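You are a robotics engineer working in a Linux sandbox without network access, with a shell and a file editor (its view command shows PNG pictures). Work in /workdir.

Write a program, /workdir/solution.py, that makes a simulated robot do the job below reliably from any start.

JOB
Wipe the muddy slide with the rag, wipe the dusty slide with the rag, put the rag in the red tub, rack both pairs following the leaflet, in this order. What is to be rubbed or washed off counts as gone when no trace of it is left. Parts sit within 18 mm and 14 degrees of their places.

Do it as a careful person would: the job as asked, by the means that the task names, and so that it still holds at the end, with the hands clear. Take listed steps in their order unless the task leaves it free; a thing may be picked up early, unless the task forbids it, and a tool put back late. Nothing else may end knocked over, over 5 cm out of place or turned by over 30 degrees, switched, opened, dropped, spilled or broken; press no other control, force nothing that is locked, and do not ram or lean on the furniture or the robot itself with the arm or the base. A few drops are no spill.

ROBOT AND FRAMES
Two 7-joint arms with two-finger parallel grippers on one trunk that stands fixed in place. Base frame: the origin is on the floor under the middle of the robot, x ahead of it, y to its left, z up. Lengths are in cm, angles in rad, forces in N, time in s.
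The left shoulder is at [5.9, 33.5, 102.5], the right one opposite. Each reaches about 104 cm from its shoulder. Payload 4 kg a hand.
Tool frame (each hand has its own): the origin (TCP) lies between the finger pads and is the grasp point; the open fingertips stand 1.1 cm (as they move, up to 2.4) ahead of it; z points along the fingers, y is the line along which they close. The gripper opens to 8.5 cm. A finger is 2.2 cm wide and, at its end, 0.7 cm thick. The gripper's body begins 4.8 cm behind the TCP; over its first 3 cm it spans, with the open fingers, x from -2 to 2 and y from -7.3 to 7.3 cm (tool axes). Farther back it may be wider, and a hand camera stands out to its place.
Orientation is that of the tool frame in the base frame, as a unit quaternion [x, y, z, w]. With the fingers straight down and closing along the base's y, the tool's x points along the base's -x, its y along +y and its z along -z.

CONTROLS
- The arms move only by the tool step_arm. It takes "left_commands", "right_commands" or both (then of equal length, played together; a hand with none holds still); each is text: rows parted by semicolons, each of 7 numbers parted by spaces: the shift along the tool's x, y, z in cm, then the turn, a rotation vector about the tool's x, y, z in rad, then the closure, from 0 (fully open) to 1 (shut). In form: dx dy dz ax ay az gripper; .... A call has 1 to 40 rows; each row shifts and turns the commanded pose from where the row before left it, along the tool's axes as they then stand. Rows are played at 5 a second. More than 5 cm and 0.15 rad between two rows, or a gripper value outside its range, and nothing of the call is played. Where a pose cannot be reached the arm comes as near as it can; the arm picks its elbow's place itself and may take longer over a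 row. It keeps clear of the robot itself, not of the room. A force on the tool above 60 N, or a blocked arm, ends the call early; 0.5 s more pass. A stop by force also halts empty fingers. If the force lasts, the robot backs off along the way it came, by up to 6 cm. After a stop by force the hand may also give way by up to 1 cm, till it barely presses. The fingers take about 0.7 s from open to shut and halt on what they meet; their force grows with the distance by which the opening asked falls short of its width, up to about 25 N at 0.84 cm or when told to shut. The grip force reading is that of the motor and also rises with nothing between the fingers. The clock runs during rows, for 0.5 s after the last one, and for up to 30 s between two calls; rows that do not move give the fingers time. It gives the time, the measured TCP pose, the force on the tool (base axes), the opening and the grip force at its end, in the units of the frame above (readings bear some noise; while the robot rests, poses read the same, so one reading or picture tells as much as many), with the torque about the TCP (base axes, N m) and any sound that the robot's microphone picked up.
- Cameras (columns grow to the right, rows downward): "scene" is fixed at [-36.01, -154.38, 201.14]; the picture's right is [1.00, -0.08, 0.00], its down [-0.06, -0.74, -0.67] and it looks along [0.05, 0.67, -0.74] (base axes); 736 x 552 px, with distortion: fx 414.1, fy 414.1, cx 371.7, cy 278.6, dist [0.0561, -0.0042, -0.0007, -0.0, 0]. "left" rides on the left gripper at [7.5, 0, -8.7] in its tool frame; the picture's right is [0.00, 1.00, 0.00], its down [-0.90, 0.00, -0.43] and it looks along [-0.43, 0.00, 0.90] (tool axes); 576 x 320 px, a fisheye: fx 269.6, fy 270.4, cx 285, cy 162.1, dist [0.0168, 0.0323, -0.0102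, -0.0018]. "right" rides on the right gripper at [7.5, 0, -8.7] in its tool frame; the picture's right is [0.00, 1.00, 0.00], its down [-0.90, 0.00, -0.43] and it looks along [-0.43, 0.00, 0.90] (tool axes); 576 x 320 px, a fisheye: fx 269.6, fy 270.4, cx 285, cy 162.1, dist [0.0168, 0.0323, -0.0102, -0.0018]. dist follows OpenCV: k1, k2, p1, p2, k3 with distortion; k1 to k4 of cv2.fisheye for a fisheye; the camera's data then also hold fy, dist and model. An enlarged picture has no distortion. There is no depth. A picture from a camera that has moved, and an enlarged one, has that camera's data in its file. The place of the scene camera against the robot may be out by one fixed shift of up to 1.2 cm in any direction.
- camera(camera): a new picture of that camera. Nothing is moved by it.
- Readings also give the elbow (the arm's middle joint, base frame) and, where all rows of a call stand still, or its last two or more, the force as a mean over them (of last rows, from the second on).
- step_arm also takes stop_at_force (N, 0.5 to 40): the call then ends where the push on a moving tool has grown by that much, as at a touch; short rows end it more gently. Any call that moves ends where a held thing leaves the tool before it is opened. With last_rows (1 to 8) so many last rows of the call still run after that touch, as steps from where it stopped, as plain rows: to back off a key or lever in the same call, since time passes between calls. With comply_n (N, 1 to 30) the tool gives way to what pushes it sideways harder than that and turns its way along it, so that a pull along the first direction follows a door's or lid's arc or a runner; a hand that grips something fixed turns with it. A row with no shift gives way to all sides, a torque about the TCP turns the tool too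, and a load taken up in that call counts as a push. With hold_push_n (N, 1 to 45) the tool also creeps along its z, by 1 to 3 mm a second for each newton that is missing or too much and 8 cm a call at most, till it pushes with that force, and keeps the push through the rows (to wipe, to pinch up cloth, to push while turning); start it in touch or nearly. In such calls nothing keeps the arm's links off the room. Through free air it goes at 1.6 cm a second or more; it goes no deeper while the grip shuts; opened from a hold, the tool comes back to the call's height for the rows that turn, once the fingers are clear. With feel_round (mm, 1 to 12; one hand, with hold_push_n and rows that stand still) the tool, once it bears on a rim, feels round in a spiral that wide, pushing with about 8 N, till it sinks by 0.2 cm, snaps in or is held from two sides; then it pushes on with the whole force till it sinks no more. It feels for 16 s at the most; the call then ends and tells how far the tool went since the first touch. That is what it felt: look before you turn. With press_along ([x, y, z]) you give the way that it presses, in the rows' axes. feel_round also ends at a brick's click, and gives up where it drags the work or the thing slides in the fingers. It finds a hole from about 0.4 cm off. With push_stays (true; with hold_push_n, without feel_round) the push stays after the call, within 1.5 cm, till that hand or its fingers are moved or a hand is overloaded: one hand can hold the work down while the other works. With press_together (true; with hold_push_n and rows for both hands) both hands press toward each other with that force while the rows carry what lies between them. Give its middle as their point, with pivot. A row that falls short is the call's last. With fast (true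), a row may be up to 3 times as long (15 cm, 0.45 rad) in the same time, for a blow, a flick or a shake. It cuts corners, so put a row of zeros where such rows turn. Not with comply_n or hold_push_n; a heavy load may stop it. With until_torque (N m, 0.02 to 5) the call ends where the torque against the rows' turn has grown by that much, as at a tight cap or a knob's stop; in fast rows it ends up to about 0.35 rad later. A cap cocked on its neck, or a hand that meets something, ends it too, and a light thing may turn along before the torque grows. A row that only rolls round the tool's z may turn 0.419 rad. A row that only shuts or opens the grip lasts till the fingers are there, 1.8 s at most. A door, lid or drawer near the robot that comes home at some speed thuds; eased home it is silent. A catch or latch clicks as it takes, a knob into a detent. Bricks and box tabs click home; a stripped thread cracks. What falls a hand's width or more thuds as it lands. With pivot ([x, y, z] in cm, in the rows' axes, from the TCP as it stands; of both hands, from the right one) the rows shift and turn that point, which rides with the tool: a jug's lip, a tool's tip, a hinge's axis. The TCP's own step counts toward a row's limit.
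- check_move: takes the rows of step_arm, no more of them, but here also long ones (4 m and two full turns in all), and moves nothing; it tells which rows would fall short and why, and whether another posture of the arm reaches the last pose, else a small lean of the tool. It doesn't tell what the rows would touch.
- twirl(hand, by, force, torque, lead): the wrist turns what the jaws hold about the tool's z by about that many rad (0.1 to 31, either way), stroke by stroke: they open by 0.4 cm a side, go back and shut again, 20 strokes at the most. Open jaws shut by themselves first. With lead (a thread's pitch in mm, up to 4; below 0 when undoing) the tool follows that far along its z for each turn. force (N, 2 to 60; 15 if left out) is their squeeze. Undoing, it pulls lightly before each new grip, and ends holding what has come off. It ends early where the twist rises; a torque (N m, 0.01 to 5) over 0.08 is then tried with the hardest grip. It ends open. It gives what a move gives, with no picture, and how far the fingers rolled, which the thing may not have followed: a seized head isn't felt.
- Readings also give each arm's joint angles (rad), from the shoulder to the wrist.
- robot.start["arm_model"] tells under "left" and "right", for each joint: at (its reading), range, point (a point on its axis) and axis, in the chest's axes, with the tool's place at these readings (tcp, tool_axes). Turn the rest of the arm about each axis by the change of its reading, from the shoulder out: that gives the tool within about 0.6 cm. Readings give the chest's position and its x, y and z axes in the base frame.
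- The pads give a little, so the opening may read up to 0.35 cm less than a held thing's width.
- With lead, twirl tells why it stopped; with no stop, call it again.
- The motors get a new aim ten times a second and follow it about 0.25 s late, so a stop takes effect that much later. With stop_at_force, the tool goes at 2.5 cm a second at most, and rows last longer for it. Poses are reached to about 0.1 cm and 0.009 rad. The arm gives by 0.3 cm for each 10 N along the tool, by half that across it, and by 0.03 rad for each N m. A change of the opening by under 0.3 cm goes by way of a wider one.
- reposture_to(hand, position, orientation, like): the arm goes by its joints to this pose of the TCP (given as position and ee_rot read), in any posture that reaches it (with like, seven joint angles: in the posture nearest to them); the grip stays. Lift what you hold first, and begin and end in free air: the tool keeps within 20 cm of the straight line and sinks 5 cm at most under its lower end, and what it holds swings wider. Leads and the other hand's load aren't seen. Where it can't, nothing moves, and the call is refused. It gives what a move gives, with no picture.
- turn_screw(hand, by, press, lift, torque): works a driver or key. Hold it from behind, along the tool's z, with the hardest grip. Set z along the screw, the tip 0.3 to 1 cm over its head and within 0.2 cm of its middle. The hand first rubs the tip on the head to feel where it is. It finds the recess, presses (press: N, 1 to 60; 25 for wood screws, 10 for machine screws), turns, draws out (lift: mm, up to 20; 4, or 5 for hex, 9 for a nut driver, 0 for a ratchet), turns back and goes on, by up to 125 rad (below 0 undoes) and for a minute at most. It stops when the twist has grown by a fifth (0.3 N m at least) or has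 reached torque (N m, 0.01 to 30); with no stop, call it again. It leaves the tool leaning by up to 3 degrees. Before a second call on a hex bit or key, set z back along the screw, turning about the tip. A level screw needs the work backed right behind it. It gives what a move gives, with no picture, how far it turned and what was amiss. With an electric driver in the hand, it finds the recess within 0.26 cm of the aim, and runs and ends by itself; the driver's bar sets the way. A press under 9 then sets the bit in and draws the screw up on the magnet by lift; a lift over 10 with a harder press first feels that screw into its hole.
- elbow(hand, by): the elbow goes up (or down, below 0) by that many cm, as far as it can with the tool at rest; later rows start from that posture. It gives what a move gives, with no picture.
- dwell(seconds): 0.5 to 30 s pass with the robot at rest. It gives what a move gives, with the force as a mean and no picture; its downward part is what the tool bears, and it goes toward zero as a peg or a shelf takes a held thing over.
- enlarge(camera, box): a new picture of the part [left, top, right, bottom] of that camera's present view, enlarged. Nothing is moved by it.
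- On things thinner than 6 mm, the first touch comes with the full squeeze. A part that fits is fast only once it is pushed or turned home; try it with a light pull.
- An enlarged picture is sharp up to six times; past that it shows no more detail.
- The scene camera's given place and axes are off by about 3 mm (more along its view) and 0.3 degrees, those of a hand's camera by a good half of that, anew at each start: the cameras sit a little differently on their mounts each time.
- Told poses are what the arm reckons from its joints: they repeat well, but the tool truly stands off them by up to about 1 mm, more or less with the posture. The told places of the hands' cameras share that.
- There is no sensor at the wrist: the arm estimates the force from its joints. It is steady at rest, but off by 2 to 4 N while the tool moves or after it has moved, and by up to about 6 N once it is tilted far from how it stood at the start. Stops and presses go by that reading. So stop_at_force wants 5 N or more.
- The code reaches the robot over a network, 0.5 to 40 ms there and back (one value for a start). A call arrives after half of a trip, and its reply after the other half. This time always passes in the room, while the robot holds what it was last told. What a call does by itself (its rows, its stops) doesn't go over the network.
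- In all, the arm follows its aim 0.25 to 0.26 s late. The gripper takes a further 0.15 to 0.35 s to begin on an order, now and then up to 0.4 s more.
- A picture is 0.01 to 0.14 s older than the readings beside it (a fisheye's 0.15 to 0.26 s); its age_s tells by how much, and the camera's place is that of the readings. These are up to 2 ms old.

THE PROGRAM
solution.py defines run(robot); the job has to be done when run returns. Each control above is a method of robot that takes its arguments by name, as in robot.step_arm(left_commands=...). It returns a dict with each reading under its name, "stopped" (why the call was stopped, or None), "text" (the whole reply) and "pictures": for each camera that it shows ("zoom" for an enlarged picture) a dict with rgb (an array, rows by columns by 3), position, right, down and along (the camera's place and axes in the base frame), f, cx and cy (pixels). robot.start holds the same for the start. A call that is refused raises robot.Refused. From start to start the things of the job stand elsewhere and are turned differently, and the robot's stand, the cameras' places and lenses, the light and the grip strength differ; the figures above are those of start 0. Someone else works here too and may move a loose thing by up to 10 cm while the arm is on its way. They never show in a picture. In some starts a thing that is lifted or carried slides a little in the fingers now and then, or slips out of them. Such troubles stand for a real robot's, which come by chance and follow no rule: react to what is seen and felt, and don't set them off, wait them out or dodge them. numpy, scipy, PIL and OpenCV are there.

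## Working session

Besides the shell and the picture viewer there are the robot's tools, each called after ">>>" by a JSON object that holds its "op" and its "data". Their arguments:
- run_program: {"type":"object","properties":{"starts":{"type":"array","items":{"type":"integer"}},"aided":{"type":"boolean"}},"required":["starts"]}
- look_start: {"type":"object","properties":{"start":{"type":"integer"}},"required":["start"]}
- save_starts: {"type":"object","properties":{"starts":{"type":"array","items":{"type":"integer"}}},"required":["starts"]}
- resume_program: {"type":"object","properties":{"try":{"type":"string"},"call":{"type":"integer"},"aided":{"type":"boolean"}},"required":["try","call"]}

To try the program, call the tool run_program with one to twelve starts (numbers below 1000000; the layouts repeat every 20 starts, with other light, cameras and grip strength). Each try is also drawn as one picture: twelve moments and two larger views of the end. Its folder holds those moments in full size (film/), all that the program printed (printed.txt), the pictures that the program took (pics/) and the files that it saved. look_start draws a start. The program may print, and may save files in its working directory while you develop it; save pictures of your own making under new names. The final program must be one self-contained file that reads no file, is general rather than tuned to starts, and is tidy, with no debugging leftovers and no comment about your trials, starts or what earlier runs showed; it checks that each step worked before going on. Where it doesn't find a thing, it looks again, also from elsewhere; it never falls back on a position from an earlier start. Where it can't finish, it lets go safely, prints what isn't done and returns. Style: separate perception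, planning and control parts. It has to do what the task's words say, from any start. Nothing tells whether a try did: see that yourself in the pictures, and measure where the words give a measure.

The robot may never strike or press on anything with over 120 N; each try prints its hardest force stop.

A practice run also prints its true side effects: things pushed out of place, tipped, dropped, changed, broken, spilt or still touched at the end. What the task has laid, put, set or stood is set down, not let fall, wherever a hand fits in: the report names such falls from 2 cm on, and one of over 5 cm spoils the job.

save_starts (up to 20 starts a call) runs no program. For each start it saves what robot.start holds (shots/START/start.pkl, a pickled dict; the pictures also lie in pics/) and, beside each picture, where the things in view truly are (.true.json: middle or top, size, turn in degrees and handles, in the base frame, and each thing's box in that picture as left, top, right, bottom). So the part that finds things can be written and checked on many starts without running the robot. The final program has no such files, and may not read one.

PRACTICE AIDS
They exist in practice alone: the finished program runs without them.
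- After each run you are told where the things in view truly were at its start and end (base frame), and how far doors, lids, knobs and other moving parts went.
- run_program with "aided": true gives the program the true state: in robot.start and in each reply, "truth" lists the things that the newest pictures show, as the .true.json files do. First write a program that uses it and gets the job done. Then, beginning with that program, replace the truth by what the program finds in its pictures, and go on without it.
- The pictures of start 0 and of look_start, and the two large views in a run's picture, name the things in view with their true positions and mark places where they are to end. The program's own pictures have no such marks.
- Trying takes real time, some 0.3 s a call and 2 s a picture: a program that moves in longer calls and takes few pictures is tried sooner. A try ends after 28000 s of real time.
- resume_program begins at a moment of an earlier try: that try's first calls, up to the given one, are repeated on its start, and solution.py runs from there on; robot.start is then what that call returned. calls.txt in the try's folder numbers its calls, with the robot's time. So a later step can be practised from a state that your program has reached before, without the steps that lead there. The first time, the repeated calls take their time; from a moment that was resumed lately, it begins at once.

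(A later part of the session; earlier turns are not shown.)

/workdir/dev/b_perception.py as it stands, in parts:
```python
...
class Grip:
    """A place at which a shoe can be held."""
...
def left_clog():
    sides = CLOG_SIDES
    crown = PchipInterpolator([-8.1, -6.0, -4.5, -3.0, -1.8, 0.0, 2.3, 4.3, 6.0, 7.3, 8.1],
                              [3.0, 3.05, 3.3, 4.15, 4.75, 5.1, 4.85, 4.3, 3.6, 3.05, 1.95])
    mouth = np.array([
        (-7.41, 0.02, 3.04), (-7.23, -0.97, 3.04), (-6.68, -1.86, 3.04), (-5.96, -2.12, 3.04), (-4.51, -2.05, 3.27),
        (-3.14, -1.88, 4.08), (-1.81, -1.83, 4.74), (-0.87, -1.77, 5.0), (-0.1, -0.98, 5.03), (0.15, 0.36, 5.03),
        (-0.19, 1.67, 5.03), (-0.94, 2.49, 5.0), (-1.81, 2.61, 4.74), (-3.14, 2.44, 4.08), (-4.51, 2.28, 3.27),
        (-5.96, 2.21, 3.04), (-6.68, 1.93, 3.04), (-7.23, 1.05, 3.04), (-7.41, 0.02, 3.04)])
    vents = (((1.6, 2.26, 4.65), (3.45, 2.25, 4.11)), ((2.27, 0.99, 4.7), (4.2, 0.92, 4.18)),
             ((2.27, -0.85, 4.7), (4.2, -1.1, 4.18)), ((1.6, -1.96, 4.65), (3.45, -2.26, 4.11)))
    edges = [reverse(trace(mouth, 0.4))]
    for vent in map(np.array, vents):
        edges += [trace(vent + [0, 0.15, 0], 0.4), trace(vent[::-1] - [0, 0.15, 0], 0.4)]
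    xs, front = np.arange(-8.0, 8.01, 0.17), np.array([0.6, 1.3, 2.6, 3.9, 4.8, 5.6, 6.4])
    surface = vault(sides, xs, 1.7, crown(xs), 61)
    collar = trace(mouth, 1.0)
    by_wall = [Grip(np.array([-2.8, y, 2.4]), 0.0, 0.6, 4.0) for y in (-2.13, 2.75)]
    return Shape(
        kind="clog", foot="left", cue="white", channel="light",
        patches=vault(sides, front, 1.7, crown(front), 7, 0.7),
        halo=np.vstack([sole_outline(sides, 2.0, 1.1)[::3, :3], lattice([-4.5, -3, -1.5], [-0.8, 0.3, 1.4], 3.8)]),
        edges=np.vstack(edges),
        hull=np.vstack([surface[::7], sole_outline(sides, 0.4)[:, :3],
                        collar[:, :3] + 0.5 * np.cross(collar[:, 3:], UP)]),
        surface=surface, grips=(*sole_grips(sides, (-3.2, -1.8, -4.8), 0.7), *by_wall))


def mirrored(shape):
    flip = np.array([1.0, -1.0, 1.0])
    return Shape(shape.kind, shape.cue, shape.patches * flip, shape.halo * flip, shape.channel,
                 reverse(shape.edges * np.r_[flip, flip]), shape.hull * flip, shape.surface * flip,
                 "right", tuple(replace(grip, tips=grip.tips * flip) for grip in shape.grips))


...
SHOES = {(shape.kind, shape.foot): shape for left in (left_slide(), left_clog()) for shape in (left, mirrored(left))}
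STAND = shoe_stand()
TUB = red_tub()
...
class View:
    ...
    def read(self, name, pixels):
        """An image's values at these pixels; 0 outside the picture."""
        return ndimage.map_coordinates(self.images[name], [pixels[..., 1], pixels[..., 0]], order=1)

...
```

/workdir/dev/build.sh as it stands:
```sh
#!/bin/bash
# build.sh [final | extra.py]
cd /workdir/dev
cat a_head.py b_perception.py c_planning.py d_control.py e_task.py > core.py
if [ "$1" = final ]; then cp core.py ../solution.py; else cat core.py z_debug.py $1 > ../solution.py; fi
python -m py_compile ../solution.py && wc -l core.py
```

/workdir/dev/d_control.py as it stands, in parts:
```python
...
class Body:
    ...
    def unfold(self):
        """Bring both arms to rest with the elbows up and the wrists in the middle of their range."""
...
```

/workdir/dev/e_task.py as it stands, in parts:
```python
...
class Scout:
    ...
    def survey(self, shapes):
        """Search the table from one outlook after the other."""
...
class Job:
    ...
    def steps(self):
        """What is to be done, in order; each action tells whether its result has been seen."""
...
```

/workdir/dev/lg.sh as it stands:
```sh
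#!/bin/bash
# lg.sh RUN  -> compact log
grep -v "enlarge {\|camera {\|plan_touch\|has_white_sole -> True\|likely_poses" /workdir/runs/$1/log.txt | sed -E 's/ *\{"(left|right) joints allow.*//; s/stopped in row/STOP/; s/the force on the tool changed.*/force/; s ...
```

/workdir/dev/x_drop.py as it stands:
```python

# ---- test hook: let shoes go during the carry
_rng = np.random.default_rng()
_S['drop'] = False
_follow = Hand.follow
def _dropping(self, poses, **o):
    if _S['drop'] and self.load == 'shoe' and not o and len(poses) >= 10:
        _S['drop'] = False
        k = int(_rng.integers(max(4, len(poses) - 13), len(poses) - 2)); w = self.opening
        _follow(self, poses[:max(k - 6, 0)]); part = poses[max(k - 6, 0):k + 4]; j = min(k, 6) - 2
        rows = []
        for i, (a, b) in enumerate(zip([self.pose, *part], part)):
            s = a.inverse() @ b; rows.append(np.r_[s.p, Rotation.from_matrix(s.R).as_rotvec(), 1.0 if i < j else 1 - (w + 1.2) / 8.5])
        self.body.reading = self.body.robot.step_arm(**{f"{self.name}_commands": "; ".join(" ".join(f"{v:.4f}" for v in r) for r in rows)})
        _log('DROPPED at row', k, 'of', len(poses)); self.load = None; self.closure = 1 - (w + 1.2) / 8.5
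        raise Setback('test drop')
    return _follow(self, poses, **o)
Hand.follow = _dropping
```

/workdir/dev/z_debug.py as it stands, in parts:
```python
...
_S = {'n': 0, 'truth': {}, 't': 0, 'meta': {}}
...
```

>>> {"op": "run_program", "data": {"starts": [6,8,13,5], "aided": true}}

```text
start 6: the program ran to its end; ended at 216 s after 127 calls; force stops 0; side effects: none; picture: runs/011_start6/film.png
truly, at the start (base frame, cm): rag middle [45.2, -13.6, 74.6], its own corners [[34.7, -4.5, 74.1], [35.0, -22.3, 74.1], [55.9, -18.2, 74.1], [55.1, -8.1, 74.1]], 74% lying open; muddy slide middle [44.6, 11.7, 76.8], turned -3.0 degrees; dusty slide middle [44.2, 31.4, 76.8], turned -3.0 degrees; tub top [66.5, -17.0, 74.4], turned -90.0 degrees; left small clog middle [44.0, 21.5, 76.6], turned 179.0 degrees; right small clog middle [43.2, 1.9, 76.6], turned -174.0 degrees; heel cushion middle [57.0, 46.3, 74.4], turned 90.0 degrees; ball cushion middle [64.5, 46.3, 74.4], turned 90.0 degrees; right footbed middle [62.5, 53.8, 74.4], turned 0.0 degrees; heel cup middle [76.3, 47.8, 76.5], turned 0.0 degrees; right sandal sole middle [62.5, 63.2, 75.4], turned 0.0 degrees; bamboo sandal stand middle [66.0, 13.5, 79.0], turned -90.0 degrees; bamboo slat middle [45.6, -29.9, 74.4], turned -90.0 degrees; toe strap middle [77.9, 57.0, 76.2], turned 0.0 degrees; red tub middle [66.5, -17.0, 76.0], turned -90.0 degrees; bamboo post middle [62.0, -32.6, 82.9], turned -90.0 degrees
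truly, at the end (base frame, cm): rag middle [45.2, -13.6, 74.6], its own corners [[34.7, -4.5, 74.1], [35.0, -22.3, 74.1], [55.9, -18.2, 74.1], [55.1, -8.1, 74.1]], 74% lying open; muddy slide middle [64.6, 26.0, 81.4], turned 0.0 degrees; dusty slide middle [64.7, 18.0, 81.4], turned 0.0 degrees; tub top [66.5, -17.0, 74.4], turned -90.0 degrees; left small clog middle [65.0, 9.3, 81.2], turned 0.0 degrees; right small clog middle [64.7, 0.7, 81.2], turned -6.0 degrees; bamboo post middle [62.0, -43.8, 82.9], turned -90.0 degrees; bamboo post middle [62.0, -49.4, 82.9], turned -90.0 degrees; bamboo post middle [62.0, -38.2, 82.9], turned -90.0 degrees; bamboo post middle [62.0, -32.6, 82.9], turned -90.0 degrees; bamboo slat middle [45.9, -45.8, 74.4], turned -90.0 degrees; bamboo slat middle [45.8, -40.5, 74.4], turned -90.0 degrees; bamboo slat middle [46.0, -51.1, 74.4], turned -90.0 degrees; heel cushion middle [57.0, 46.3, 74.4], turned 90.0 degrees; bamboo slat middle [45.7, -35.2, 74.4], turned -90.0 degrees; post holder middle [62.0, -41.0, 75.2], turned -90.0 degrees
('slide', 'left') the left slide has moved
('slide', 'left') the left slide has moved
('slide', 'left') True True [-1.4 12.6  7.4] 0.0 0
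('slide', 'right') True True [-1.4  4.6  7.4] 0.0 0
('clog', 'left') True False [-1.6 -3.5  7.2] 8.0 0
('clog', 'left') False True [-1.1 -4.2  7.2] 0.0 0
('clog', 'right') True True [ -1.5 -12.8   7.2] -6.0 0
The job is done.
t 216.2 calls 127

start 8: the program ran to its end; ended at 230 s after 138 calls; force stops 0; side effects: none; picture: runs/011_start8/film.png
truly, at the start (base frame, cm): rag middle [50.2, -13.6, 74.6], its own corners [[39.7, -4.5, 74.1], [40.0, -22.3, 74.1], [60.9, -18.2, 74.1], [60.1, -8.1, 74.1]], 74% lying open; muddy slide middle [49.9, 10.0, 76.8], turned 0.0 degrees; dusty slide middle [42.3, 36.8, 76.8], turned -21.0 degrees; tub top [71.5, -17.0, 74.4], turned -90.0 degrees; left small clog middle [50.0, 19.8, 76.6], turned 179.0 degrees; right small clog middle [48.1, 0.5, 76.6], turned -175.0 degrees; heel cushion middle [62.0, 46.3, 74.4], turned 90.0 degrees; ball cushion middle [69.5, 46.3, 74.4], turned 90.0 degrees; right footbed middle [67.6, 53.8, 74.4], turned 0.0 degrees; bamboo sandal stand middle [71.0, 13.5, 79.0], turned -90.0 degrees; bamboo slat middle [50.6, -29.9, 74.4], turned -90.0 degrees; heel cup middle [81.3, 47.8, 76.5], turned 0.0 degrees
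truly, at the end (base frame, cm): rag middle [50.2, -13.6, 74.6], its own corners [[39.7, -4.5, 74.1], [40.0, -22.3, 74.1], [60.9, -18.2, 74.1], [60.1, -8.1, 74.1]], 74% lying open; muddy slide middle [69.7, 26.3, 81.4], turned 1.0 degrees; dusty slide middle [69.7, 17.8, 81.4], turned 0.0 degrees; tub top [71.5, -17.0, 74.4], turned -90.0 degrees; left small clog middle [70.4, 9.3, 81.2], turned -3.0 degrees; right small clog middle [70.0, 1.4, 81.2], turned 0.0 degrees; bamboo post middle [67.0, -43.8, 82.9], turned -90.0 degrees; bamboo post middle [67.0, -49.4, 82.9], turned -90.0 degrees; bamboo post middle [67.0, -38.2, 82.9], turned -90.0 degrees; bamboo slat middle [50.9, -45.8, 74.4], turned -90.0 degrees; bamboo slat middle [50.8, -40.5, 74.4], turned -90.0 degrees; bamboo slat middle [51.0, -51.1, 74.4], turned -90.0 degrees; bamboo post middle [67.0, -32.6, 82.9], turned -90.0 degrees; bamboo slat middle [50.7, -35.2, 74.4], turned -90.0 degrees; heel cushion middle [62.0, 46.3, 74.4], turned 90.0 degrees; bamboo slat middle [50.6, -29.9, 74.4], turned -90.0 degrees
('slide', 'left') True True [-1.4 12.8  7.4] 1.0 0
('slide', 'right') True True [-1.3  4.3  7.4] 0.0 0
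('clog', 'left') True False [-1.2 -4.   7.2] 8.0 0
('clog', 'left') False True [-0.6 -4.3  7.2] -3.0 0
('clog', 'right') True False [ -1.5 -12.7   7.2] -7.0 0
('clog', 'right') False True [ -0.9 -12.2   7.2] 0.0 0
The job is done.
t 230.2 calls 138

start 13: the program ran to its end; ended at 229 s after 133 calls; force stops 0; side effects: none; picture: runs/011_start13/film.png
truly, at the start (base frame, cm): rag middle [50.2, -8.6, 74.6], its own corners [[39.7, 0.5, 74.1], [40.0, -17.3, 74.1], [60.9, -13.2, 74.1], [60.1, -3.1, 74.1]], 74% lying open; muddy slide middle [50.6, 16.4, 76.8], turned -1.0 degrees; dusty slide middle [47.3, 36.1, 76.8], turned -6.0 degrees; tub top [71.5, -12.0, 74.4], turned -90.0 degrees; left small clog middle [49.0, 26.5, 76.6], turned 178.0 degrees; right small clog middle [51.2, 7.1, 76.6], turned -179.0 degrees; heel cushion middle [62.0, 51.3, 74.4], turned 90.0 degrees; right footbed middle [67.5, 58.8, 74.4], turned 0.0 degrees; right sandal sole middle [67.5, 68.2, 75.4], turned 0.0 degrees; ball cushion middle [69.5, 51.3, 74.4], turned 90.0 degrees; bamboo slat middle [50.6, -24.9, 74.4], turned -90.0 degrees; bamboo slat middle [50.7, -30.2, 74.4], turned -90.0 degrees; heel cup middle [81.3, 52.8, 76.5], turned 0.0 degrees; bamboo post middle [67.0, -27.6, 82.9], turned -90.0 degrees
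truly, at the end (base frame, cm): rag middle [50.2, -8.6, 74.6], its own corners [[39.7, 0.5, 74.1], [40.0, -17.3, 74.1], [60.9, -13.2, 74.1], [60.1, -3.1, 74.1]], 74% lying open; muddy slide middle [69.6, 30.7, 81.4], turned 0.0 degrees; dusty slide middle [69.8, 22.9, 81.4], turned 0.0 degrees; tub top [71.5, -12.0, 74.4], turned -90.0 degrees; left small clog middle [69.9, 14.3, 81.2], turned -1.0 degrees; right small clog middle [69.8, 6.4, 81.2], turned 1.0 degrees; bamboo post middle [67.0, -44.4, 82.9], turned -90.0 degrees; bamboo post middle [67.0, -38.8, 82.9], turned -90.0 degrees; bamboo slat middle [51.0, -46.1, 74.4], turned -90.0 degrees; bamboo slat middle [50.9, -40.8, 74.4], turned -90.0 degrees; bamboo post middle [67.0, -33.2, 82.9], turned -90.0 degrees; bamboo slat middle [50.8, -35.5, 74.4], turned -90.0 degrees; heel cushion middle [62.0, 51.3, 74.4], turned 90.0 degrees; bamboo slat middle [50.7, -30.2, 74.4], turned -90.0 degrees; bamboo post middle [67.0, -27.6, 82.9], turned -90.0 degrees; post holder middle [67.0, -36.0, 75.2], turned -90.0 degrees
('slide', 'left') True True [-1.6 12.2  7.4] 0.0 0
('slide', 'right') True True [-1.3  4.4  7.4] 0.0 0
('clog', 'left') True False [-1.7 -3.7  7.2] 8.0 0
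('clog', 'left') False True [-1.2 -4.3  7.2] -1.0 0
('clog', 'right') True False [ -1.3 -12.7   7.2] -8.0 0
('clog', 'right') False True [ -1.4 -12.2   7.2] 1.0 0
The job is done.
t 228.5 calls 133

start 5: the program ran to its end; ended at 218 s after 124 calls; force stops 0; side effects: none; picture: runs/011_start5/film.png
truly, at the start (base frame, cm): rag middle [45.2, -23.6, 74.6], its own corners [[34.7, -14.5, 74.1], [35.0, -32.3, 74.1], [55.9, -28.2, 74.1], [55.1, -18.1, 74.1]], 74% lying open; muddy slide middle [45.4, 0.1, 76.8], turned -2.0 degrees; dusty slide middle [43.2, 20.9, 76.8], turned 7.0 degrees; tub top [66.5, -27.0, 74.4], turned -90.0 degrees; left small clog middle [43.7, 9.9, 76.6], turned -178.0 degrees; right small clog middle [41.6, -9.2, 76.6], turned -178.0 degrees; heel cushion middle [57.0, 36.3, 74.4], turned 90.0 degrees; bamboo post middle [62.0, -42.6, 82.9], turned -90.0 degrees; red tub middle [66.5, -27.0, 76.0], turned -90.0 degrees; ball cushion middle [64.5, 36.3, 74.4], turned 90.0 degrees; bamboo slat middle [45.6, -39.9, 74.4], turned -90.0 degrees; right footbed middle [62.6, 43.8, 74.4], turned 0.0 degrees; bamboo post middle [62.0, -48.2, 82.9], turned -90.0 degrees; bamboo sandal stand middle [66.0, 3.5, 79.0], turned -90.0 degrees; bamboo slat middle [45.7, -45.2, 74.4], turned -90.0 degrees; right sandal sole middle [62.5, 53.2, 75.4], turned 0.0 degrees
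truly, at the end (base frame, cm): rag middle [45.2, -23.6, 74.6], its own corners [[34.7, -14.5, 74.1], [35.0, -32.3, 74.1], [55.9, -28.2, 74.1], [55.1, -18.1, 74.1]], 74% lying open; muddy slide middle [64.6, 16.2, 81.4], turned 0.0 degrees; dusty slide middle [64.7, 7.9, 81.4], turned 0.0 degrees; tub top [66.5, -27.0, 74.4], turned -90.0 degrees; left small clog middle [65.0, -0.3, 81.2], turned 6.0 degrees; right small clog middle [64.7, -8.8, 81.2], turned 1.0 degrees; bamboo post middle [62.0, -42.6, 82.9], turned -90.0 degrees; bamboo post middle [62.0, -48.2, 82.9], turned -90.0 degrees; bamboo post middle [62.0, -53.8, 82.9], turned -90.0 degrees; bamboo post middle [62.0, -59.4, 82.9], turned -90.0 degrees; bamboo slat middle [45.7, -45.2, 74.4], turned -90.0 degrees; bamboo slat middle [45.6, -39.9, 74.4], turned -90.0 degrees; bamboo slat middle [45.8, -50.5, 74.4], turned -90.0 degrees; heel cushion middle [57.0, 36.3, 74.4], turned 90.0 degrees; bamboo slat middle [45.9, -55.8, 74.4], turned -90.0 degrees; post holder middle [62.0, -51.0, 75.2], turned -90.0 degrees
('slide', 'left') True True [-1.5 12.6  7.4] 0.0 0
('slide', 'right') True True [-1.4  4.3  7.4] 0.0 0
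('clog', 'left') True True [-1.  -3.7  7.2] 6.0 0
('clog', 'right') True False [ -1.3 -12.1   7.2] 7.0 0
('clog', 'right') False True [ -1.2 -12.2   7.2] 1.0 0
The job is done.
t 218.1 calls 124
```

```bash
cd /workdir/dev && for r in 6 8 13 5; do echo == $r; ./lg.sh 011_start$r | grep "plan_transfer\|grasp/set_fingers\|slide_in\|TRUTH .* clog" | grep -v "TRUTH.*76.6" | cut -c1-130 | grep -A6 "w0.60" | grep -v "^--"; done | head -90; ./lg.sh 011_start6 | grep "w5.5\|grasp/set_f" | head -5
```

```text
== 6
 plan_transfer -> transfer left (-3.23,-2.13,5.04 y180.0 s15) w0.60 o2.8 c1.25
 TRUTH left clog [44.1, 21.2, 77.1] -178.0 10 
72 t130 grasp/set_fingers l 4 (47.15,23.62,79.04 y-1.0 s15) F [-0.3, 0.1, 1.4] w 0.52 20.9 
 TRUTH left clog [60.1, 9.6, 85.1] 4.0 11 
 TRUTH left clog [62.8, 9.6, 85.0] 4.0 11 
 slide_in_fingers -> [ 0. -0. 0.]
 TRUTH left clog [64.5, 9.9, 85.1] 4.0 11 
 plan_transfer -> transfer left (-2.94,2.13,4.93 y0.0 s5) w0.60 o2.8 c0.82
 TRUTH right clog [43.3, 2.3, 77.0] -178.0 10 
111 t193 grasp/set_fingers l 4 (46.27,0.02,78.87 y-174.6 s5) F [0.3, -0.5, 0.9] w 0.52 20.6 
 TRUTH right clog [62.9, 1.1, 85.0] -2.0 9 
 slide_in_fingers -> [-0. 0. 0.]
 TRUTH right clog [64.9, 1.0, 85.0] -2.0 9 
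 TRUTH right clog [64.9, 0.9, 81.6] -2.0 9 
== 8
 plan_transfer -> transfer left (-3.36,-2.13,5.07 y180.0 s20) w0.60 o2.8 c1.37
 TRUTH left clog [50.2, 19.5, 77.1] -178.0 11 
63 t120 grasp/set_fingers l 4 (53.41,21.94,79.12 y-1.0 s20) F [0.6, 0.3, 2.7] w 0.53 18.5 
 TRUTH left clog [62.1, 9.8, 85.0] 3.0 11 
 TRUTH left clog [67.5, 9.7, 85.0] 3.0 11 
 slide_in_fingers -> [-0.1 0. -0. ]
 TRUTH left clog [69.7, 9.5, 85.0] 3.0 11 
 plan_transfer -> transfer left (-3.09,2.13,5.00 y0.0 s10) w0.60 o2.8 c0.92
 TRUTH right clog [48.2, 0.9, 77.1] -179.0 11 
102 t182 grasp/set_fingers l 4 (51.37,-1.38,79.02 y-175.2 s10) F [-0.6, 0.9, 2.0] w 0.53 19.0 
 TRUTH right clog [68.1, 1.0, 85.0] -4.0 10 
 slide_in_fingers -> [ 0.5 -0. -0. ]
 TRUTH right clog [69.7, 0.9, 85.0] -4.0 9 
 TRUTH right clog [69.7, 0.9, 81.7] -4.0 10 
== 13
 plan_transfer -> transfer left (-3.36,-2.13,5.07 y180.0 s20) w0.60 o2.8 c1.58
 TRUTH left clog [49.1, 26.1, 77.1] -179.0 11 
58 t115 grasp/set_fingers l 4 (52.40,28.52,79.10 y-2.7 s20) F [0.4, -0.7, 1.0] w 0.5 18.7 
 TRUTH left clog [62.3, 14.8, 85.1] 4.0 11 
 TRUTH left clog [67.8, 14.6, 85.1] 3.0 11 
 slide_in_fingers -> [ 0. -0. 0.]
 TRUTH left clog [69.5, 14.8, 85.2] 3.0 11 
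 plan_transfer -> transfer left (-2.94,2.13,4.93 y0.0 s5) w0.60 o2.8 c1.22
 TRUTH right clog [51.3, 7.5, 77.1] 177.0 10 
97 t180 grasp/set_fingers l 4 (54.17,5.02,78.95 y-179.5 s5) F [-0.8, 0.2, 0.9] w 0.5 18.5 
 TRUTH right clog [67.9, 6.1, 85.0] -3.0 10 
 slide_in_fingers -> [-0.1 0. 0. ]
 TRUTH right clog [70.0, 6.0, 84.9] -3.0 11 
 TRUTH right clog [70.0, 6.0, 81.7] -3.0 10 
== 5
 plan_transfer -> transfer right (-2.94,-2.13,4.93 y0.0 s5) w0.60 o2.8 c0.84
 TRUTH left clog [43.9, 9.2, 77.1] -174.0 11 
69 t135 grasp/set_fingers r 4 (46.56,11.88,78.98 y-177.6 s5) F [-0.1, 0.4, 1.4] w 0.53 21.7 
 TRUTH left clog [62.8, -0.4, 85.0] 3.0 10 
 slide_in_fingers -> [-0. 0. 0.]
 TRUTH left clog [64.7, -0.5, 85.0] 3.0 10 
 TRUTH left clog [65.1, -0.5, 81.6] 3.0 9 
 plan_transfer -> transfer right (-2.66,-2.75,4.93 y0.0 s5) w0.60 o2.8 c0.85
 TRUTH right clog [41.9, -9.7, 76.8] -173.0 4 
88 t170 grasp/set_fingers r 4 (44.07,-6.58,78.99 y-178.5 s5) F [0.1, 1.0, 0.6] w 0.45 21.1 
 TRUTH right clog [62.5, -8.6, 84.6] 5.0 4 
 slide_in_fingers -> [-0. 0. 0.]
 TRUTH right clog [64.5, -8.6, 84.6] 5.0 5 
 TRUTH right clog [64.5, -8.6, 81.4] 5.0 5 
 plan_transfer -> transfer left (3.35,0.10,4.73 y90.0 s0) w5.50 o7.7 c0.80
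 plan_transfer -> transfer left (3.35,0.10,4.73 y90.0 s0) w5.50 o7.7 c0.80
 plan_transfer -> transfer left (3.35,0.10,4.73 y90.0 s0) w5.50 o7.7 c0.81
37 t70 grasp/set_fingers l 4 (43.35,12.25,78.70 y88.1 s0) F [0.1, 0.0, 0.3] w 5.4 22.3 
 plan_transfer -> transfer left (3.35,0.01,4.82 y90.0 s5) w5.50 o7.7 c0.86
```

```bash
cd /workdir/dev && python - <<'EOF'
s=open('b_perception.py').read()
s=s.replace("by_wall = [Grip(np.array([-2.8, y, 2.4]), 0.0, 0.6, 4.0) for y in (-2.13, 2.75)]","by_wall = [Grip(np.array([-2.8, y, 2.4]), spin, 0.6, 4.0) for y, spin in ((-2.13, -0.1), (2.75, 0.1))]")
s=s.replace("replace(grip, tips=grip.tips * flip)","replace(grip, tips=grip.tips * flip, spin=-grip.spin)")
open('b_perception.py','w').write(s)
EOF
cat > x_drop2.py <<'EOF'
def DEV(job):
    sc = job.scout; steps = job.steps()
    def ready(): job.body.unfold(); sc.survey([STAND, TUB, *SHOES.values()]); return True
    def arm(): _S['drop'] = True; return True
    job.steps = lambda: [('find', ready)] + [x for s in steps[4:8] for x in (('arm', arm), s)]
EOF
./build.sh "x_drop.py x_drop2.py"
```

```text
1552 core.py
```

>>> {"op": "run_program", "data": {"starts": [1,2,4,7,9,12,17,14,0,16], "aided": true}}

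```text
start 1: the program ran to its end; ended at 981 s after 573 calls; force stops 0; side effects: none; picture: runs/012_start1/film.png
truly, at the start (base frame, cm): rag middle [55.2, -28.6, 74.6], its own corners [[44.7, -19.5, 74.1], [45.0, -37.3, 74.1], [65.9, -33.2, 74.1], [65.1, -23.1, 74.1]], 74% lying open; muddy slide middle [52.0, -3.3, 76.8], turned 3.0 degrees; dusty slide middle [54.8, 16.8, 76.8], turned -1.0 degrees; tub top [76.5, -32.0, 74.4], turned -90.0 degrees; left small clog middle [55.8, 7.1, 76.6], turned 177.0 degrees; right small clog middle [55.5, -14.4, 76.6], turned 180.0 degrees; bamboo slat middle [55.7, -44.9, 74.4], turned -90.0 degrees; bamboo post middle [72.0, -47.6, 82.9], turned -90.0 degrees; bamboo slat middle [55.7, -50.2, 74.4], turned -90.0 degrees; red tub middle [76.5, -32.0, 76.0], turned -90.0 degrees; bamboo post middle [72.0, -53.2, 82.9], turned -90.0 degrees; bamboo slat middle [55.8, -55.5, 74.4], turned -90.0 degrees; heel cushion middle [67.0, 31.3, 74.4], turned 90.0 degrees
truly, at the end (base frame, cm): rag middle [55.2, -28.6, 74.6], its own corners [[44.7, -19.5, 74.1], [45.0, -37.3, 74.1], [65.9, -33.2, 74.1], [65.1, -23.1, 74.1]], 74% lying open; muddy slide middle [74.8, 11.3, 81.4], turned -1.0 degrees; dusty slide middle [74.8, 3.1, 81.4], turned 0.0 degrees; tub top [76.5, -32.0, 74.4], turned -90.0 degrees; left small clog middle [57.0, 0.9, 77.2], turned -12.0 degrees; right small clog middle [55.5, -14.4, 76.6], turned 180.0 degrees; bamboo slat middle [55.7, -44.9, 74.4], turned -90.0 degrees; bamboo slat middle [55.7, -50.2, 74.4], turned -90.0 degrees; bamboo post middle [72.0, -47.6, 82.9], turned -90.0 degrees; bamboo slat middle [55.8, -55.5, 74.4], turned -90.0 degrees; bamboo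 post middle [72.0, -53.2, 82.9], turned -90.0 degrees; bamboo slat middle [55.9, -60.8, 74.4], turned -90.0 degrees; bamboo post middle [72.0, -58.8, 82.9], turned -90.0 degrees; heel cushion middle [67.0, 31.3, 74.4], turned 90.0 degrees; bamboo slat middle [56.0, -66.1, 74.4], turned -90.0 degrees; bamboo post middle [72.0, -64.4, 82.9], turned -90.0 degrees
While trying to rack the left slide: test drop
While trying to rack the right slide: test drop
While trying to rack the left clog: test drop
While trying to rack the left clog: the shoe slipped out of the left hand
While trying to rack the left clog: could not find the left clog
While trying to rack the left clog: could not find the left clog
While trying to rack the left clog: could not find the left clog
While trying to rack the left clog: could not find the left clog
While trying to rack the left clog: could not find the left clog
While trying to rack the left clog: could not find the left clog
While trying to rack the left clog: could not find the left clog
While trying to rack the left clog: could not find the left clog
While trying to rack the left clog: could not find the left clog
While trying to rack the left clog: could not find the left clog
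Not done: rack the left clog; arm; rack the right clog
t 980.8 calls 573

start 2: the program ran to its end; ended at 330 s after 209 calls; force stops 0; side effects: none; picture: runs/012_start2/film.png
truly, at the start (base frame, cm): rag middle [50.2, -18.6, 74.6], its own corners [[39.7, -9.5, 74.1], [40.0, -27.3, 74.1], [60.9, -23.2, 74.1], [60.1, -13.1, 74.1]], 74% lying open; muddy slide middle [49.3, 6.0, 76.8], turned 3.0 degrees; dusty slide middle [47.2, 26.0, 76.8], turned -2.0 degrees; tub top [71.5, -22.0, 74.4], turned -90.0 degrees; left small clog middle [48.8, 15.9, 76.6], turned -179.0 degrees; right small clog middle [51.0, -2.6, 76.6], turned -180.0 degrees; bamboo slat middle [50.7, -34.9, 74.4], turned -90.0 degrees
truly, at the end (base frame, cm): rag middle [50.2, -18.6, 74.6], its own corners [[39.7, -9.5, 74.1], [40.0, -27.3, 74.1], [60.9, -23.2, 74.1], [60.1, -13.1, 74.1]], 74% lying open; muddy slide middle [69.7, 21.1, 81.4], turned 0.0 degrees; dusty slide middle [69.6, 12.9, 81.4], turned 0.0 degrees; tub top [71.5, -22.0, 74.4], turned -90.0 degrees; left small clog middle [69.9, 4.3, 81.2], turned 0.0 degrees; right small clog middle [69.8, -3.7, 81.2], turned 0.0 degrees; bamboo post middle [67.0, -43.2, 82.9], turned -90.0 degrees; bamboo post middle [67.0, -48.8, 82.9], turned -90.0 degrees; bamboo post middle [67.0, -37.6, 82.9], turned -90.0 degrees; bamboo slat middle [50.8, -45.5, 74.4], turned -90.0 degrees; bamboo post middle [67.0, -54.4, 82.9], turned -90.0 degrees; bamboo slat middle [50.7, -40.2, 74.4], turned -90.0 degrees; bamboo slat middle [50.9, -50.8, 74.4], turned -90.0 degrees; bamboo slat middle [50.7, -34.9, 74.4], turned -90.0 degrees; bamboo slat middle [51.0, -56.1, 74.4], turned -90.0 degrees; heel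 cushion middle [62.0, 41.3, 74.4], turned 90.0 degrees
While trying to rack the left slide: test drop
While trying to rack the right slide: test drop
While trying to rack the left clog: test drop
While trying to rack the right clog: test drop
The job is done.
t 330.1 calls 209

start 4: the program ran to its end; ended at 1123 s after 604 calls; force stops 0; side effects: none; picture: runs/012_start4/film.png
truly, at the start (base frame, cm): rag middle [45.2, -23.6, 74.6], its own corners [[34.7, -14.5, 74.1], [35.0, -32.3, 74.1], [55.9, -28.2, 74.1], [55.1, -18.1, 74.1]], 74% lying open; muddy slide middle [42.7, 1.6, 76.8], turned 2.0 degrees; dusty slide middle [42.0, 21.6, 76.8], turned -1.0 degrees; tub top [66.5, -27.0, 74.4], turned -90.0 degrees; left small clog middle [42.7, 12.3, 76.6], turned 178.0 degrees; right small clog middle [44.1, -8.6, 76.6], turned -175.0 degrees; red tub middle [66.5, -27.0, 76.0], turned -90.0 degrees; bamboo sandal stand middle [66.0, 3.5, 79.0], turned -90.0 degrees; bamboo slat middle [45.6, -39.9, 74.4], turned -90.0 degrees; bamboo post middle [62.0, -42.6, 82.9], turned -90.0 degrees; heel cushion middle [57.0, 36.3, 74.4], turned 90.0 degrees
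truly, at the end (base frame, cm): rag middle [45.2, -23.6, 74.6], its own corners [[34.7, -14.5, 74.1], [35.0, -32.3, 74.1], [55.9, -28.2, 74.1], [55.1, -18.1, 74.1]], 74% lying open; muddy slide middle [64.5, 16.0, 81.4], turned -2.0 degrees; dusty slide middle [64.7, 7.8, 81.4], turned 3.0 degrees; tub top [66.5, -27.0, 74.4], turned -90.0 degrees; left small clog middle [46.2, 10.7, 76.6], turned -14.0 degrees; right small clog middle [44.2, -9.0, 76.6], turned -173.0 degrees; bamboo post middle [62.0, -42.6, 82.9], turned -90.0 degrees; bamboo post middle [62.0, -48.2, 82.9], turned -90.0 degrees; bamboo post middle [62.0, -53.8, 82.9], turned -90.0 degrees; bamboo post middle [62.0, -59.4, 82.9], turned -90.0 degrees; bamboo slat middle [45.7, -45.2, 74.4], turned -90.0 degrees; bamboo slat middle [45.6, -39.9, 74.4], turned -90.0 degrees; bamboo slat middle [45.8, -50.5, 74.4], turned -90.0 degrees; heel cushion middle [57.0, 36.3, 74.4], turned 90.0 degrees; bamboo slat middle [45.9, -55.8, 74.4], turned -90.0 degrees; post holder middle [62.0, -51.0, 75.2], turned -90.0 degrees
While trying to rack the left slide: the left slide has moved
While trying to rack the left slide: the left slide has moved
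While trying to rack the left slide: test drop
While trying to rack the right slide: test drop
While trying to rack the left clog: the shoe slipped out of the right hand
While trying to rack the left clog: could not find the left clog
While trying to rack the left clog: could not find the left clog
While trying to rack the left clog: could not find the left clog
While trying to rack the left clog: could not find the left clog
While trying to rack the left clog: could not find the left clog
While trying to rack the left clog: could not find the left clog
While trying to rack the left clog: could not find the left clog
While trying to rack the left clog: could not find the left clog
While trying to rack the left clog: could not find the left clog
While trying to rack the left clog: could not find the left clog
While trying to rack the left clog: could not find the left clog
Not done: rack the left clog; arm; rack the right clog
t 1122.8 calls 604

start 7: the program ran to its end; ended at 284 s after 176 calls; force stops 0; side effects: none; picture: runs/012_start7/film.png
truly, at the start (base frame, cm): rag middle [55.2, -18.6, 74.6], its own corners [[44.7, -9.5, 74.1], [45.0, -27.3, 74.1], [65.9, -23.2, 74.1], [65.1, -13.1, 74.1]], 74% lying open; muddy slide middle [55.1, 5.6, 76.8], turned 4.0 degrees; dusty slide middle [55.9, 26.5, 76.8], turned -2.0 degrees; tub top [76.5, -22.0, 74.4], turned -90.0 degrees; left small clog middle [53.9, 14.8, 76.6], turned -178.0 degrees; right small clog middle [53.5, -5.4, 76.6], turned -180.0 degrees; heel cushion middle [67.0, 41.3, 74.4], turned 90.0 degrees; bamboo slat middle [55.6, -34.9, 74.4], turned -90.0 degrees; ball cushion middle [74.5, 41.3, 74.4], turned 90.0 degrees
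truly, at the end (base frame, cm): rag middle [55.2, -18.6, 74.6], its own corners [[44.7, -9.5, 74.1], [45.0, -27.3, 74.1], [65.9, -23.2, 74.1], [65.1, -13.1, 74.1]], 74% lying open; muddy slide middle [75.0, 21.1, 81.4], turned 0.0 degrees; dusty slide middle [74.9, 12.8, 81.4], turned 0.0 degrees; tub top [76.5, -22.0, 74.4], turned -90.0 degrees; left small clog middle [74.9, 4.2, 81.2], turned 0.0 degrees; right small clog middle [75.0, -3.7, 81.2], turned 0.0 degrees; bamboo slat middle [55.8, -45.5, 74.4], turned -90.0 degrees; bamboo slat middle [55.7, -40.2, 74.4], turned -90.0 degrees; bamboo slat middle [55.9, -50.8, 74.4], turned -90.0 degrees; bamboo slat middle [55.6, -34.9, 74.4], turned -90.0 degrees; bamboo post middle [72.0, -43.2, 82.9], turned -90.0 degrees; bamboo post middle [72.0, -48.8, 82.9], turned -90.0 degrees; bamboo slat middle [56.0, -56.1, 74.4], turned -90.0 degrees; bamboo post middle [72.0, -37.6, 82.9], turned -90.0 degrees; bamboo post middle [72.0, -54.4, 82.9], turned -90.0 degrees; heel cushion middle [67.0, 41.3, 74.4], turned 90.0 degrees
While trying to rack the left slide: the shoe slipped out of the left hand
While trying to rack the right slide: test drop
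While trying to rack the left clog: test drop
While trying to rack the right clog: test drop
The job is done.
t 283.6 calls 176

start 9: the program ran to its end; ended at 277 s after 174 calls; force stops 0; side effects: none; picture: runs/012_start9/film.png
truly, at the start (base frame, cm): rag middle [55.2, -8.6, 74.6], its own corners [[44.7, 0.5, 74.1], [45.0, -17.3, 74.1], [65.9, -13.2, 74.1], [65.1, -3.1, 74.1]], 74% lying open; muddy slide middle [53.6, 15.5, 76.8], turned 0.0 degrees; dusty slide middle [55.8, 36.0, 76.8], turned -5.0 degrees; tub top [76.5, -12.0, 74.4], turned -90.0 degrees; left small clog middle [51.6, 24.6, 76.6], turned -177.0 degrees; right small clog middle [54.3, 6.5, 76.6], turned 178.0 degrees; heel cushion middle [67.0, 51.3, 74.4], turned 90.0 degrees
truly, at the end (base frame, cm): rag middle [55.2, -8.6, 74.6], its own corners [[44.7, 0.5, 74.1], [45.0, -17.3, 74.1], [65.9, -13.2, 74.1], [65.1, -3.1, 74.1]], 74% lying open; muddy slide middle [74.7, 30.9, 81.4], turned 0.0 degrees; dusty slide middle [74.8, 22.6, 81.4], turned 0.0 degrees; tub top [76.5, -12.0, 74.4], turned -90.0 degrees; left small clog middle [74.9, 14.1, 81.2], turned 0.0 degrees; right small clog middle [74.9, 6.2, 81.2], turned 1.0 degrees; bamboo slat middle [56.0, -46.1, 74.4], turned -90.0 degrees; bamboo slat middle [55.9, -40.8, 74.4], turned -90.0 degrees; bamboo slat middle [55.8, -35.5, 74.4], turned -90.0 degrees; bamboo post middle [72.0, -44.4, 82.9], turned -90.0 degrees; bamboo post middle [72.0, -38.8, 82.9], turned -90.0 degrees; bamboo slat middle [55.7, -30.2, 74.4], turned -90.0 degrees; bamboo post middle [72.0, -33.2, 82.9], turned -90.0 degrees; heel cushion middle [67.0, 51.3, 74.4], turned 90.0 degrees; top rail middle [49.7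, -66.5, 75.5], turned -90.0 degrees; bamboo slat middle [55.6, -24.9, 74.4], turned -90.0 degrees
While trying to rack the left slide: test drop
While trying to rack the right slide: test drop
While trying to rack the left clog: test drop
While trying to rack the right clog: test drop
The job is done.
t 277.2 calls 174

start 12: the program ran to its end; ended at 392 s after 239 calls; force stops 0; side effects: none; picture: runs/012_start12/film.png
truly, at the start (base frame, cm): rag middle [55.2, -8.6, 74.6], its own corners [[44.7, 0.5, 74.1], [45.0, -17.3, 74.1], [65.9, -13.2, 74.1], [65.1, -3.1, 74.1]], 74% lying open; muddy slide middle [54.3, 16.0, 76.8], turned 3.0 degrees; dusty slide middle [49.0, 42.2, 76.8], turned -29.0 degrees; tub top [76.5, -12.0, 74.4], turned -90.0 degrees; left small clog middle [54.3, 25.5, 76.6], turned -178.0 degrees; right small clog middle [54.3, 6.5, 76.6], turned 178.0 degrees; heel cushion middle [67.0, 51.3, 74.4], turned 90.0 degrees; right footbed middle [72.6, 58.8, 74.4], turned 0.0 degrees; ball cushion middle [74.5, 51.3, 74.4], turned 90.0 degrees; bamboo slat middle [55.6, -24.9, 74.4], turned -90.0 degrees; right sandal sole middle [72.5, 68.2, 75.4], turned 0.0 degrees
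truly, at the end (base frame, cm): rag middle [55.2, -8.6, 74.6], its own corners [[44.7, 0.5, 74.1], [45.0, -17.3, 74.1], [65.9, -13.2, 74.1], [65.1, -3.1, 74.1]], 74% lying open; muddy slide middle [74.7, 31.1, 81.4], turned -1.0 degrees; dusty slide middle [74.7, 23.2, 81.4], turned 2.0 degrees; tub top [76.5, -12.0, 74.4], turned -90.0 degrees; left small clog middle [74.9, 14.2, 81.2], turned -1.0 degrees; right small clog middle [75.0, 6.5, 81.2], turned 0.0 degrees; bamboo slat middle [56.0, -46.1, 74.4], turned -90.0 degrees; bamboo slat middle [55.9, -40.8, 74.4], turned -90.0 degrees; bamboo slat middle [55.8, -35.5, 74.4], turned -90.0 degrees; bamboo post middle [72.0, -44.4, 82.9], turned -90.0 degrees; bamboo post middle [72.0, -38.8, 82.9], turned -90.0 degrees; bamboo slat middle [55.7, -30.2, 74.4], turned -90.0 degrees; bamboo post middle [72.0, -33.2, 82.9], turned -90.0 degrees; heel cushion middle [67.0, 51.3, 74.4], turned 90.0 degrees; top rail middle [49.7, -66.5, 75.5], turned -90.0 degrees; bamboo slat middle [55.6, -24.9, 74.4], turned -90.0 degrees
While trying to rack the left slide: test drop
While trying to rack the right slide: test drop
While trying to rack the right slide: the right slide has moved
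While trying to rack the right slide: the fingers met something on their way down
While trying to rack the right slide: the fingers met something on their way down
While trying to rack the right slide: the shoe slipped out of the left hand
While trying to rack the left clog: test drop
While trying to rack the right clog: test drop
The job is done.
t 392.1 calls 239

start 17: the program ran to its end; ended at 321 s after 196 calls; force stops 0; side effects: none; picture: runs/012_start17/film.png
truly, at the start (base frame, cm): rag middle [55.2, -18.6, 74.6], its own corners [[44.7, -9.5, 74.1], [45.0, -27.3, 74.1], [65.9, -23.2, 74.1], [65.1, -13.1, 74.1]], 74% lying open; muddy slide middle [54.3, 6.5, 76.8], turned 2.0 degrees; dusty slide middle [53.6, 24.4, 76.8], turned -3.0 degrees; tub top [76.5, -22.0, 74.4], turned -90.0 degrees; left small clog middle [55.1, 15.3, 76.6], turned 177.0 degrees; right small clog middle [52.3, -4.5, 76.6], turned -173.0 degrees; bamboo slat middle [55.6, -34.9, 74.4], turned -90.0 degrees; heel cushion middle [67.0, 41.3, 74.4], turned 90.0 degrees; red tub middle [76.5, -22.0, 76.0], turned -90.0 degrees; bamboo post middle [72.0, -37.6, 82.9], turned -90.0 degrees; bamboo slat middle [55.7, -40.2, 74.4], turned -90.0 degrees; bamboo sandal stand middle [76.0, 8.5, 79.0], turned -90.0 degrees; bamboo post middle [72.0, -43.2, 82.9], turned -90.0 degrees; ball cushion middle [74.5, 41.3, 74.4], turned 90.0 degrees; bamboo slat middle [55.8, -45.5, 74.4], turned -90.0 degrees; right footbed middle [72.6, 48.8, 74.4], turned 0.0 degrees
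truly, at the end (base frame, cm): rag middle [55.2, -18.6, 74.6], its own corners [[44.7, -9.5, 74.1], [45.0, -27.3, 74.1], [65.9, -23.2, 74.1], [65.1, -13.1, 74.1]], 74% lying open; muddy slide middle [74.8, 20.9, 81.4], turned 0.0 degrees; dusty slide middle [74.8, 13.1, 81.4], turned 0.0 degrees; tub top [76.5, -22.0, 74.4], turned -90.0 degrees; left small clog middle [75.2, 4.0, 81.2], turned -2.0 degrees; right small clog middle [75.0, -3.6, 81.2], turned 0.0 degrees; bamboo slat middle [55.8, -45.5, 74.4], turned -90.0 degrees; bamboo slat middle [55.7, -40.2, 74.4], turned -90.0 degrees; bamboo slat middle [55.9, -50.8, 74.4], turned -90.0 degrees; bamboo post middle [72.0, -43.2, 82.9], turned -90.0 degrees; bamboo slat middle [55.6, -34.9, 74.4], turned -90.0 degrees; bamboo post middle [72.0, -48.8, 82.9], turned -90.0 degrees; bamboo slat middle [56.0, -56.1, 74.4], turned -90.0 degrees; bamboo post middle [72.0, -37.6, 82.9], turned -90.0 degrees; bamboo post middle [72.0, -54.4, 82.9], turned -90.0 degrees; heel cushion middle [67.0, 41.3, 74.4], turned 90.0 degrees
While trying to rack the left slide: test drop
While trying to rack the left slide: the left slide has moved
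While trying to rack the left slide: the left slide has moved
While trying to rack the right slide: test drop
While trying to rack the left clog: test drop
While trying to rack the right clog: test drop
The job is done.
t 320.8 calls 196

start 14: the program ran to its end; ended at 334 s after 205 calls; force stops 0; side effects: none; picture: runs/012_start14/film.png
truly, at the start (base frame, cm): rag middle [50.2, -23.6, 74.6], its own corners [[39.7, -14.5, 74.1], [40.0, -32.3, 74.1], [60.9, -28.2, 74.1], [60.1, -18.1, 74.1]], 74% lying open; muddy slide middle [50.8, 0.8, 76.8], turned 5.0 degrees; dusty slide middle [48.6, 21.4, 76.8], turned -4.0 degrees; tub top [71.5, -27.0, 74.4], turned -90.0 degrees; left small clog middle [48.4, 11.4, 76.6], turned -170.0 degrees; right small clog middle [51.5, -10.0, 76.6], turned -177.0 degrees; heel cushion middle [62.0, 36.3, 74.4], turned 90.0 degrees; ball cushion middle [69.5, 36.3, 74.4], turned 90.0 degrees; bamboo slat middle [50.7, -39.9, 74.4], turned -90.0 degrees; right footbed middle [67.5, 43.8, 74.4], turned 0.0 degrees; bamboo post middle [67.0, -42.6, 82.9], turned -90.0 degrees; bamboo slat middle [50.7, -45.2, 74.4], turned -90.0 degrees; red tub middle [71.5, -27.0, 76.0], turned -90.0 degrees; right sandal sole middle [67.5, 53.2, 75.4], turned 0.0 degrees
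truly, at the end (base frame, cm): rag middle [50.2, -23.6, 74.6], its own corners [[39.7, -14.5, 74.1], [40.0, -32.3, 74.1], [60.9, -28.2, 74.1], [60.1, -18.1, 74.1]], 74% lying open; muddy slide middle [69.6, 15.9, 81.4], turned 0.0 degrees; dusty slide middle [69.7, 8.1, 81.4], turned 0.0 degrees; tub top [71.5, -27.0, 74.4], turned -90.0 degrees; left small clog middle [69.9, -0.8, 81.2], turned 0.0 degrees; right small clog middle [69.9, -8.8, 81.2], turned 1.0 degrees; bamboo post middle [67.0, -42.6, 82.9], turned -90.0 degrees; bamboo post middle [67.0, -48.2, 82.9], turned -90.0 degrees; bamboo slat middle [50.7, -45.2, 74.4], turned -90.0 degrees; bamboo post middle [67.0, -53.8, 82.9], turned -90.0 degrees; bamboo slat middle [50.7, -39.9, 74.4], turned -90.0 degrees; bamboo slat middle [50.8, -50.5, 74.4], turned -90.0 degrees; bamboo slat middle [50.9, -55.8, 74.4], turned -90.0 degrees; bamboo post middle [67.0, -59.4, 82.9], turned -90.0 degrees; heel cushion middle [62.0, 36.3, 74.4], turned 90.0 degrees; bamboo slat middle [51.0, -61.1, 74.4], turned -90.0 degrees
While trying to rack the left slide: the left slide has moved
While trying to rack the left slide: the left slide has moved
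While trying to rack the left slide: test drop
While trying to rack the right slide: test drop
While trying to rack the left clog: test drop
While trying to rack the right clog: test drop
The job is done.
t 333.6 calls 205

start 0: the program ran to its end; ended at 396 s after 232 calls; force stops 0; side effects: none; picture: runs/012_start0/film.png
truly, at the start (base frame, cm): rag middle [60.2, -28.6, 74.6], its own corners [[49.7, -19.5, 74.1], [50.0, -37.3, 74.1], [70.9, -33.2, 74.1], [70.1, -23.1, 74.1]], 74% lying open; muddy slide middle [59.0, -3.8, 76.8], turned -6.0 degrees; dusty slide middle [59.2, 19.9, 76.8], turned -86.0 degrees; tub top [81.5, -32.0, 74.4], turned -90.0 degrees; left small clog middle [59.9, 5.9, 76.6], turned 177.0 degrees; right small clog middle [60.5, -15.4, 76.6], turned -174.0 degrees; heel cushion middle [72.0, 31.3, 74.4], turned 90.0 degrees; ball cushion middle [79.5, 31.3, 74.4], turned 90.0 degrees; right footbed middle [77.5, 38.8, 74.4], turned 0.0 degrees
truly, at the end (base frame, cm): rag middle [60.2, -28.6, 74.6], its own corners [[49.7, -19.5, 74.1], [50.0, -37.3, 74.1], [70.9, -33.2, 74.1], [70.1, -23.1, 74.1]], 74% lying open; muddy slide middle [80.1, 11.4, 81.4], turned 0.0 degrees; dusty slide middle [79.3, 2.6, 81.4], turned -2.0 degrees; tub top [81.5, -32.0, 74.4], turned -90.0 degrees; left small clog middle [80.2, -5.7, 81.2], turned 0.0 degrees; right small clog middle [80.0, -13.6, 81.2], turned 1.0 degrees; bamboo slat middle [60.7, -44.9, 74.4], turned -90.0 degrees; bamboo slat middle [60.7, -50.2, 74.4], turned -90.0 degrees; bamboo slat middle [60.8, -55.5, 74.4], turned -90.0 degrees; bamboo slat middle [60.9, -60.8, 74.4], turned -90.0 degrees; bamboo post middle [77.0, -47.6, 82.9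], turned -90.0 degrees; bamboo post middle [77.0, -53.2, 82.9], turned -90.0 degrees; bamboo slat middle [61.0, -66.1, 74.4], turned -90.0 degrees; bamboo post middle [77.0, -58.8, 82.9], turned -90.0 degrees; heel cushion middle [72.0, 31.3, 74.4], turned 90.0 degrees; right sandal sole middle [77.5, 48.2, 75.4], turned 0.0 degrees
While trying to rack the left slide: test drop
While trying to rack the right slide: test drop
While trying to rack the right slide: the right slide has moved
While trying to rack the left clog: test drop
While trying to rack the right clog: test drop
The job is done.
t 395.9 calls 232

start 16: the program ran to its end; ended at 317 s after 199 calls; force stops 0; side effects: none; picture: runs/012_start16/film.png
truly, at the start (base frame, cm): rag middle [55.2, -23.6, 74.6], its own corners [[44.7, -14.5, 74.1], [45.0, -32.3, 74.1], [65.9, -28.2, 74.1], [65.1, -18.1, 74.1]], 74% lying open; muddy slide middle [53.1, 1.0, 76.8], turned 8.0 degrees; dusty slide middle [53.9, 20.9, 76.8], turned 6.0 degrees; tub top [76.5, -27.0, 74.4], turned -90.0 degrees; left small clog middle [55.7, 11.0, 76.6], turned -178.0 degrees; right small clog middle [52.8, -10.1, 76.6], turned 177.0 degrees; bamboo slat middle [55.6, -39.9, 74.4], turned -90.0 degrees
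truly, at the end (base frame, cm): rag middle [55.2, -23.6, 74.6], its own corners [[44.7, -14.5, 74.1], [45.0, -32.3, 74.1], [65.9, -28.2, 74.1], [65.1, -18.1, 74.1]], 74% lying open; muddy slide middle [74.8, 16.1, 81.4], turned 0.0 degrees; dusty slide middle [74.7, 8.0, 81.4], turned 0.0 degrees; tub top [76.5, -27.0, 74.4], turned -90.0 degrees; left small clog middle [75.5, -0.7, 81.2], turned 0.0 degrees; right small clog middle [75.0, -8.7, 81.2], turned 0.0 degrees; bamboo slat middle [55.7, -45.2, 74.4], turned -90.0 degrees; bamboo slat middle [55.6, -39.9, 74.4], turned -90.0 degrees; bamboo slat middle [55.8, -50.5, 74.4], turned -90.0 degrees; bamboo post middle [72.0, -42.6, 82.9], turned -90.0 degrees; bamboo post middle [72.0, -48.2, 82.9], turned -90.0 degrees; bamboo slat middle [55.9, -55.8, 74.4], turned -90.0 degrees; bamboo post middle [72.0, -53.8, 82.9], turned -90.0 degrees; bamboo slat middle [56.0, -61.1, 74.4], turned -90.0 degrees; bamboo post middle [72.0, -59.4, 82.9], turned -90.0 degrees; heel cushion middle [67.0, 36.3, 74.4], turned 90.0 degrees
While trying to rack the left slide: test drop
While trying to rack the right slide: test drop
While trying to rack the right slide: the shoe slipped out of the right hand
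While trying to rack the left clog: test drop
While trying to rack the right clog: test drop
The job is done.
t 317.2 calls 199
```

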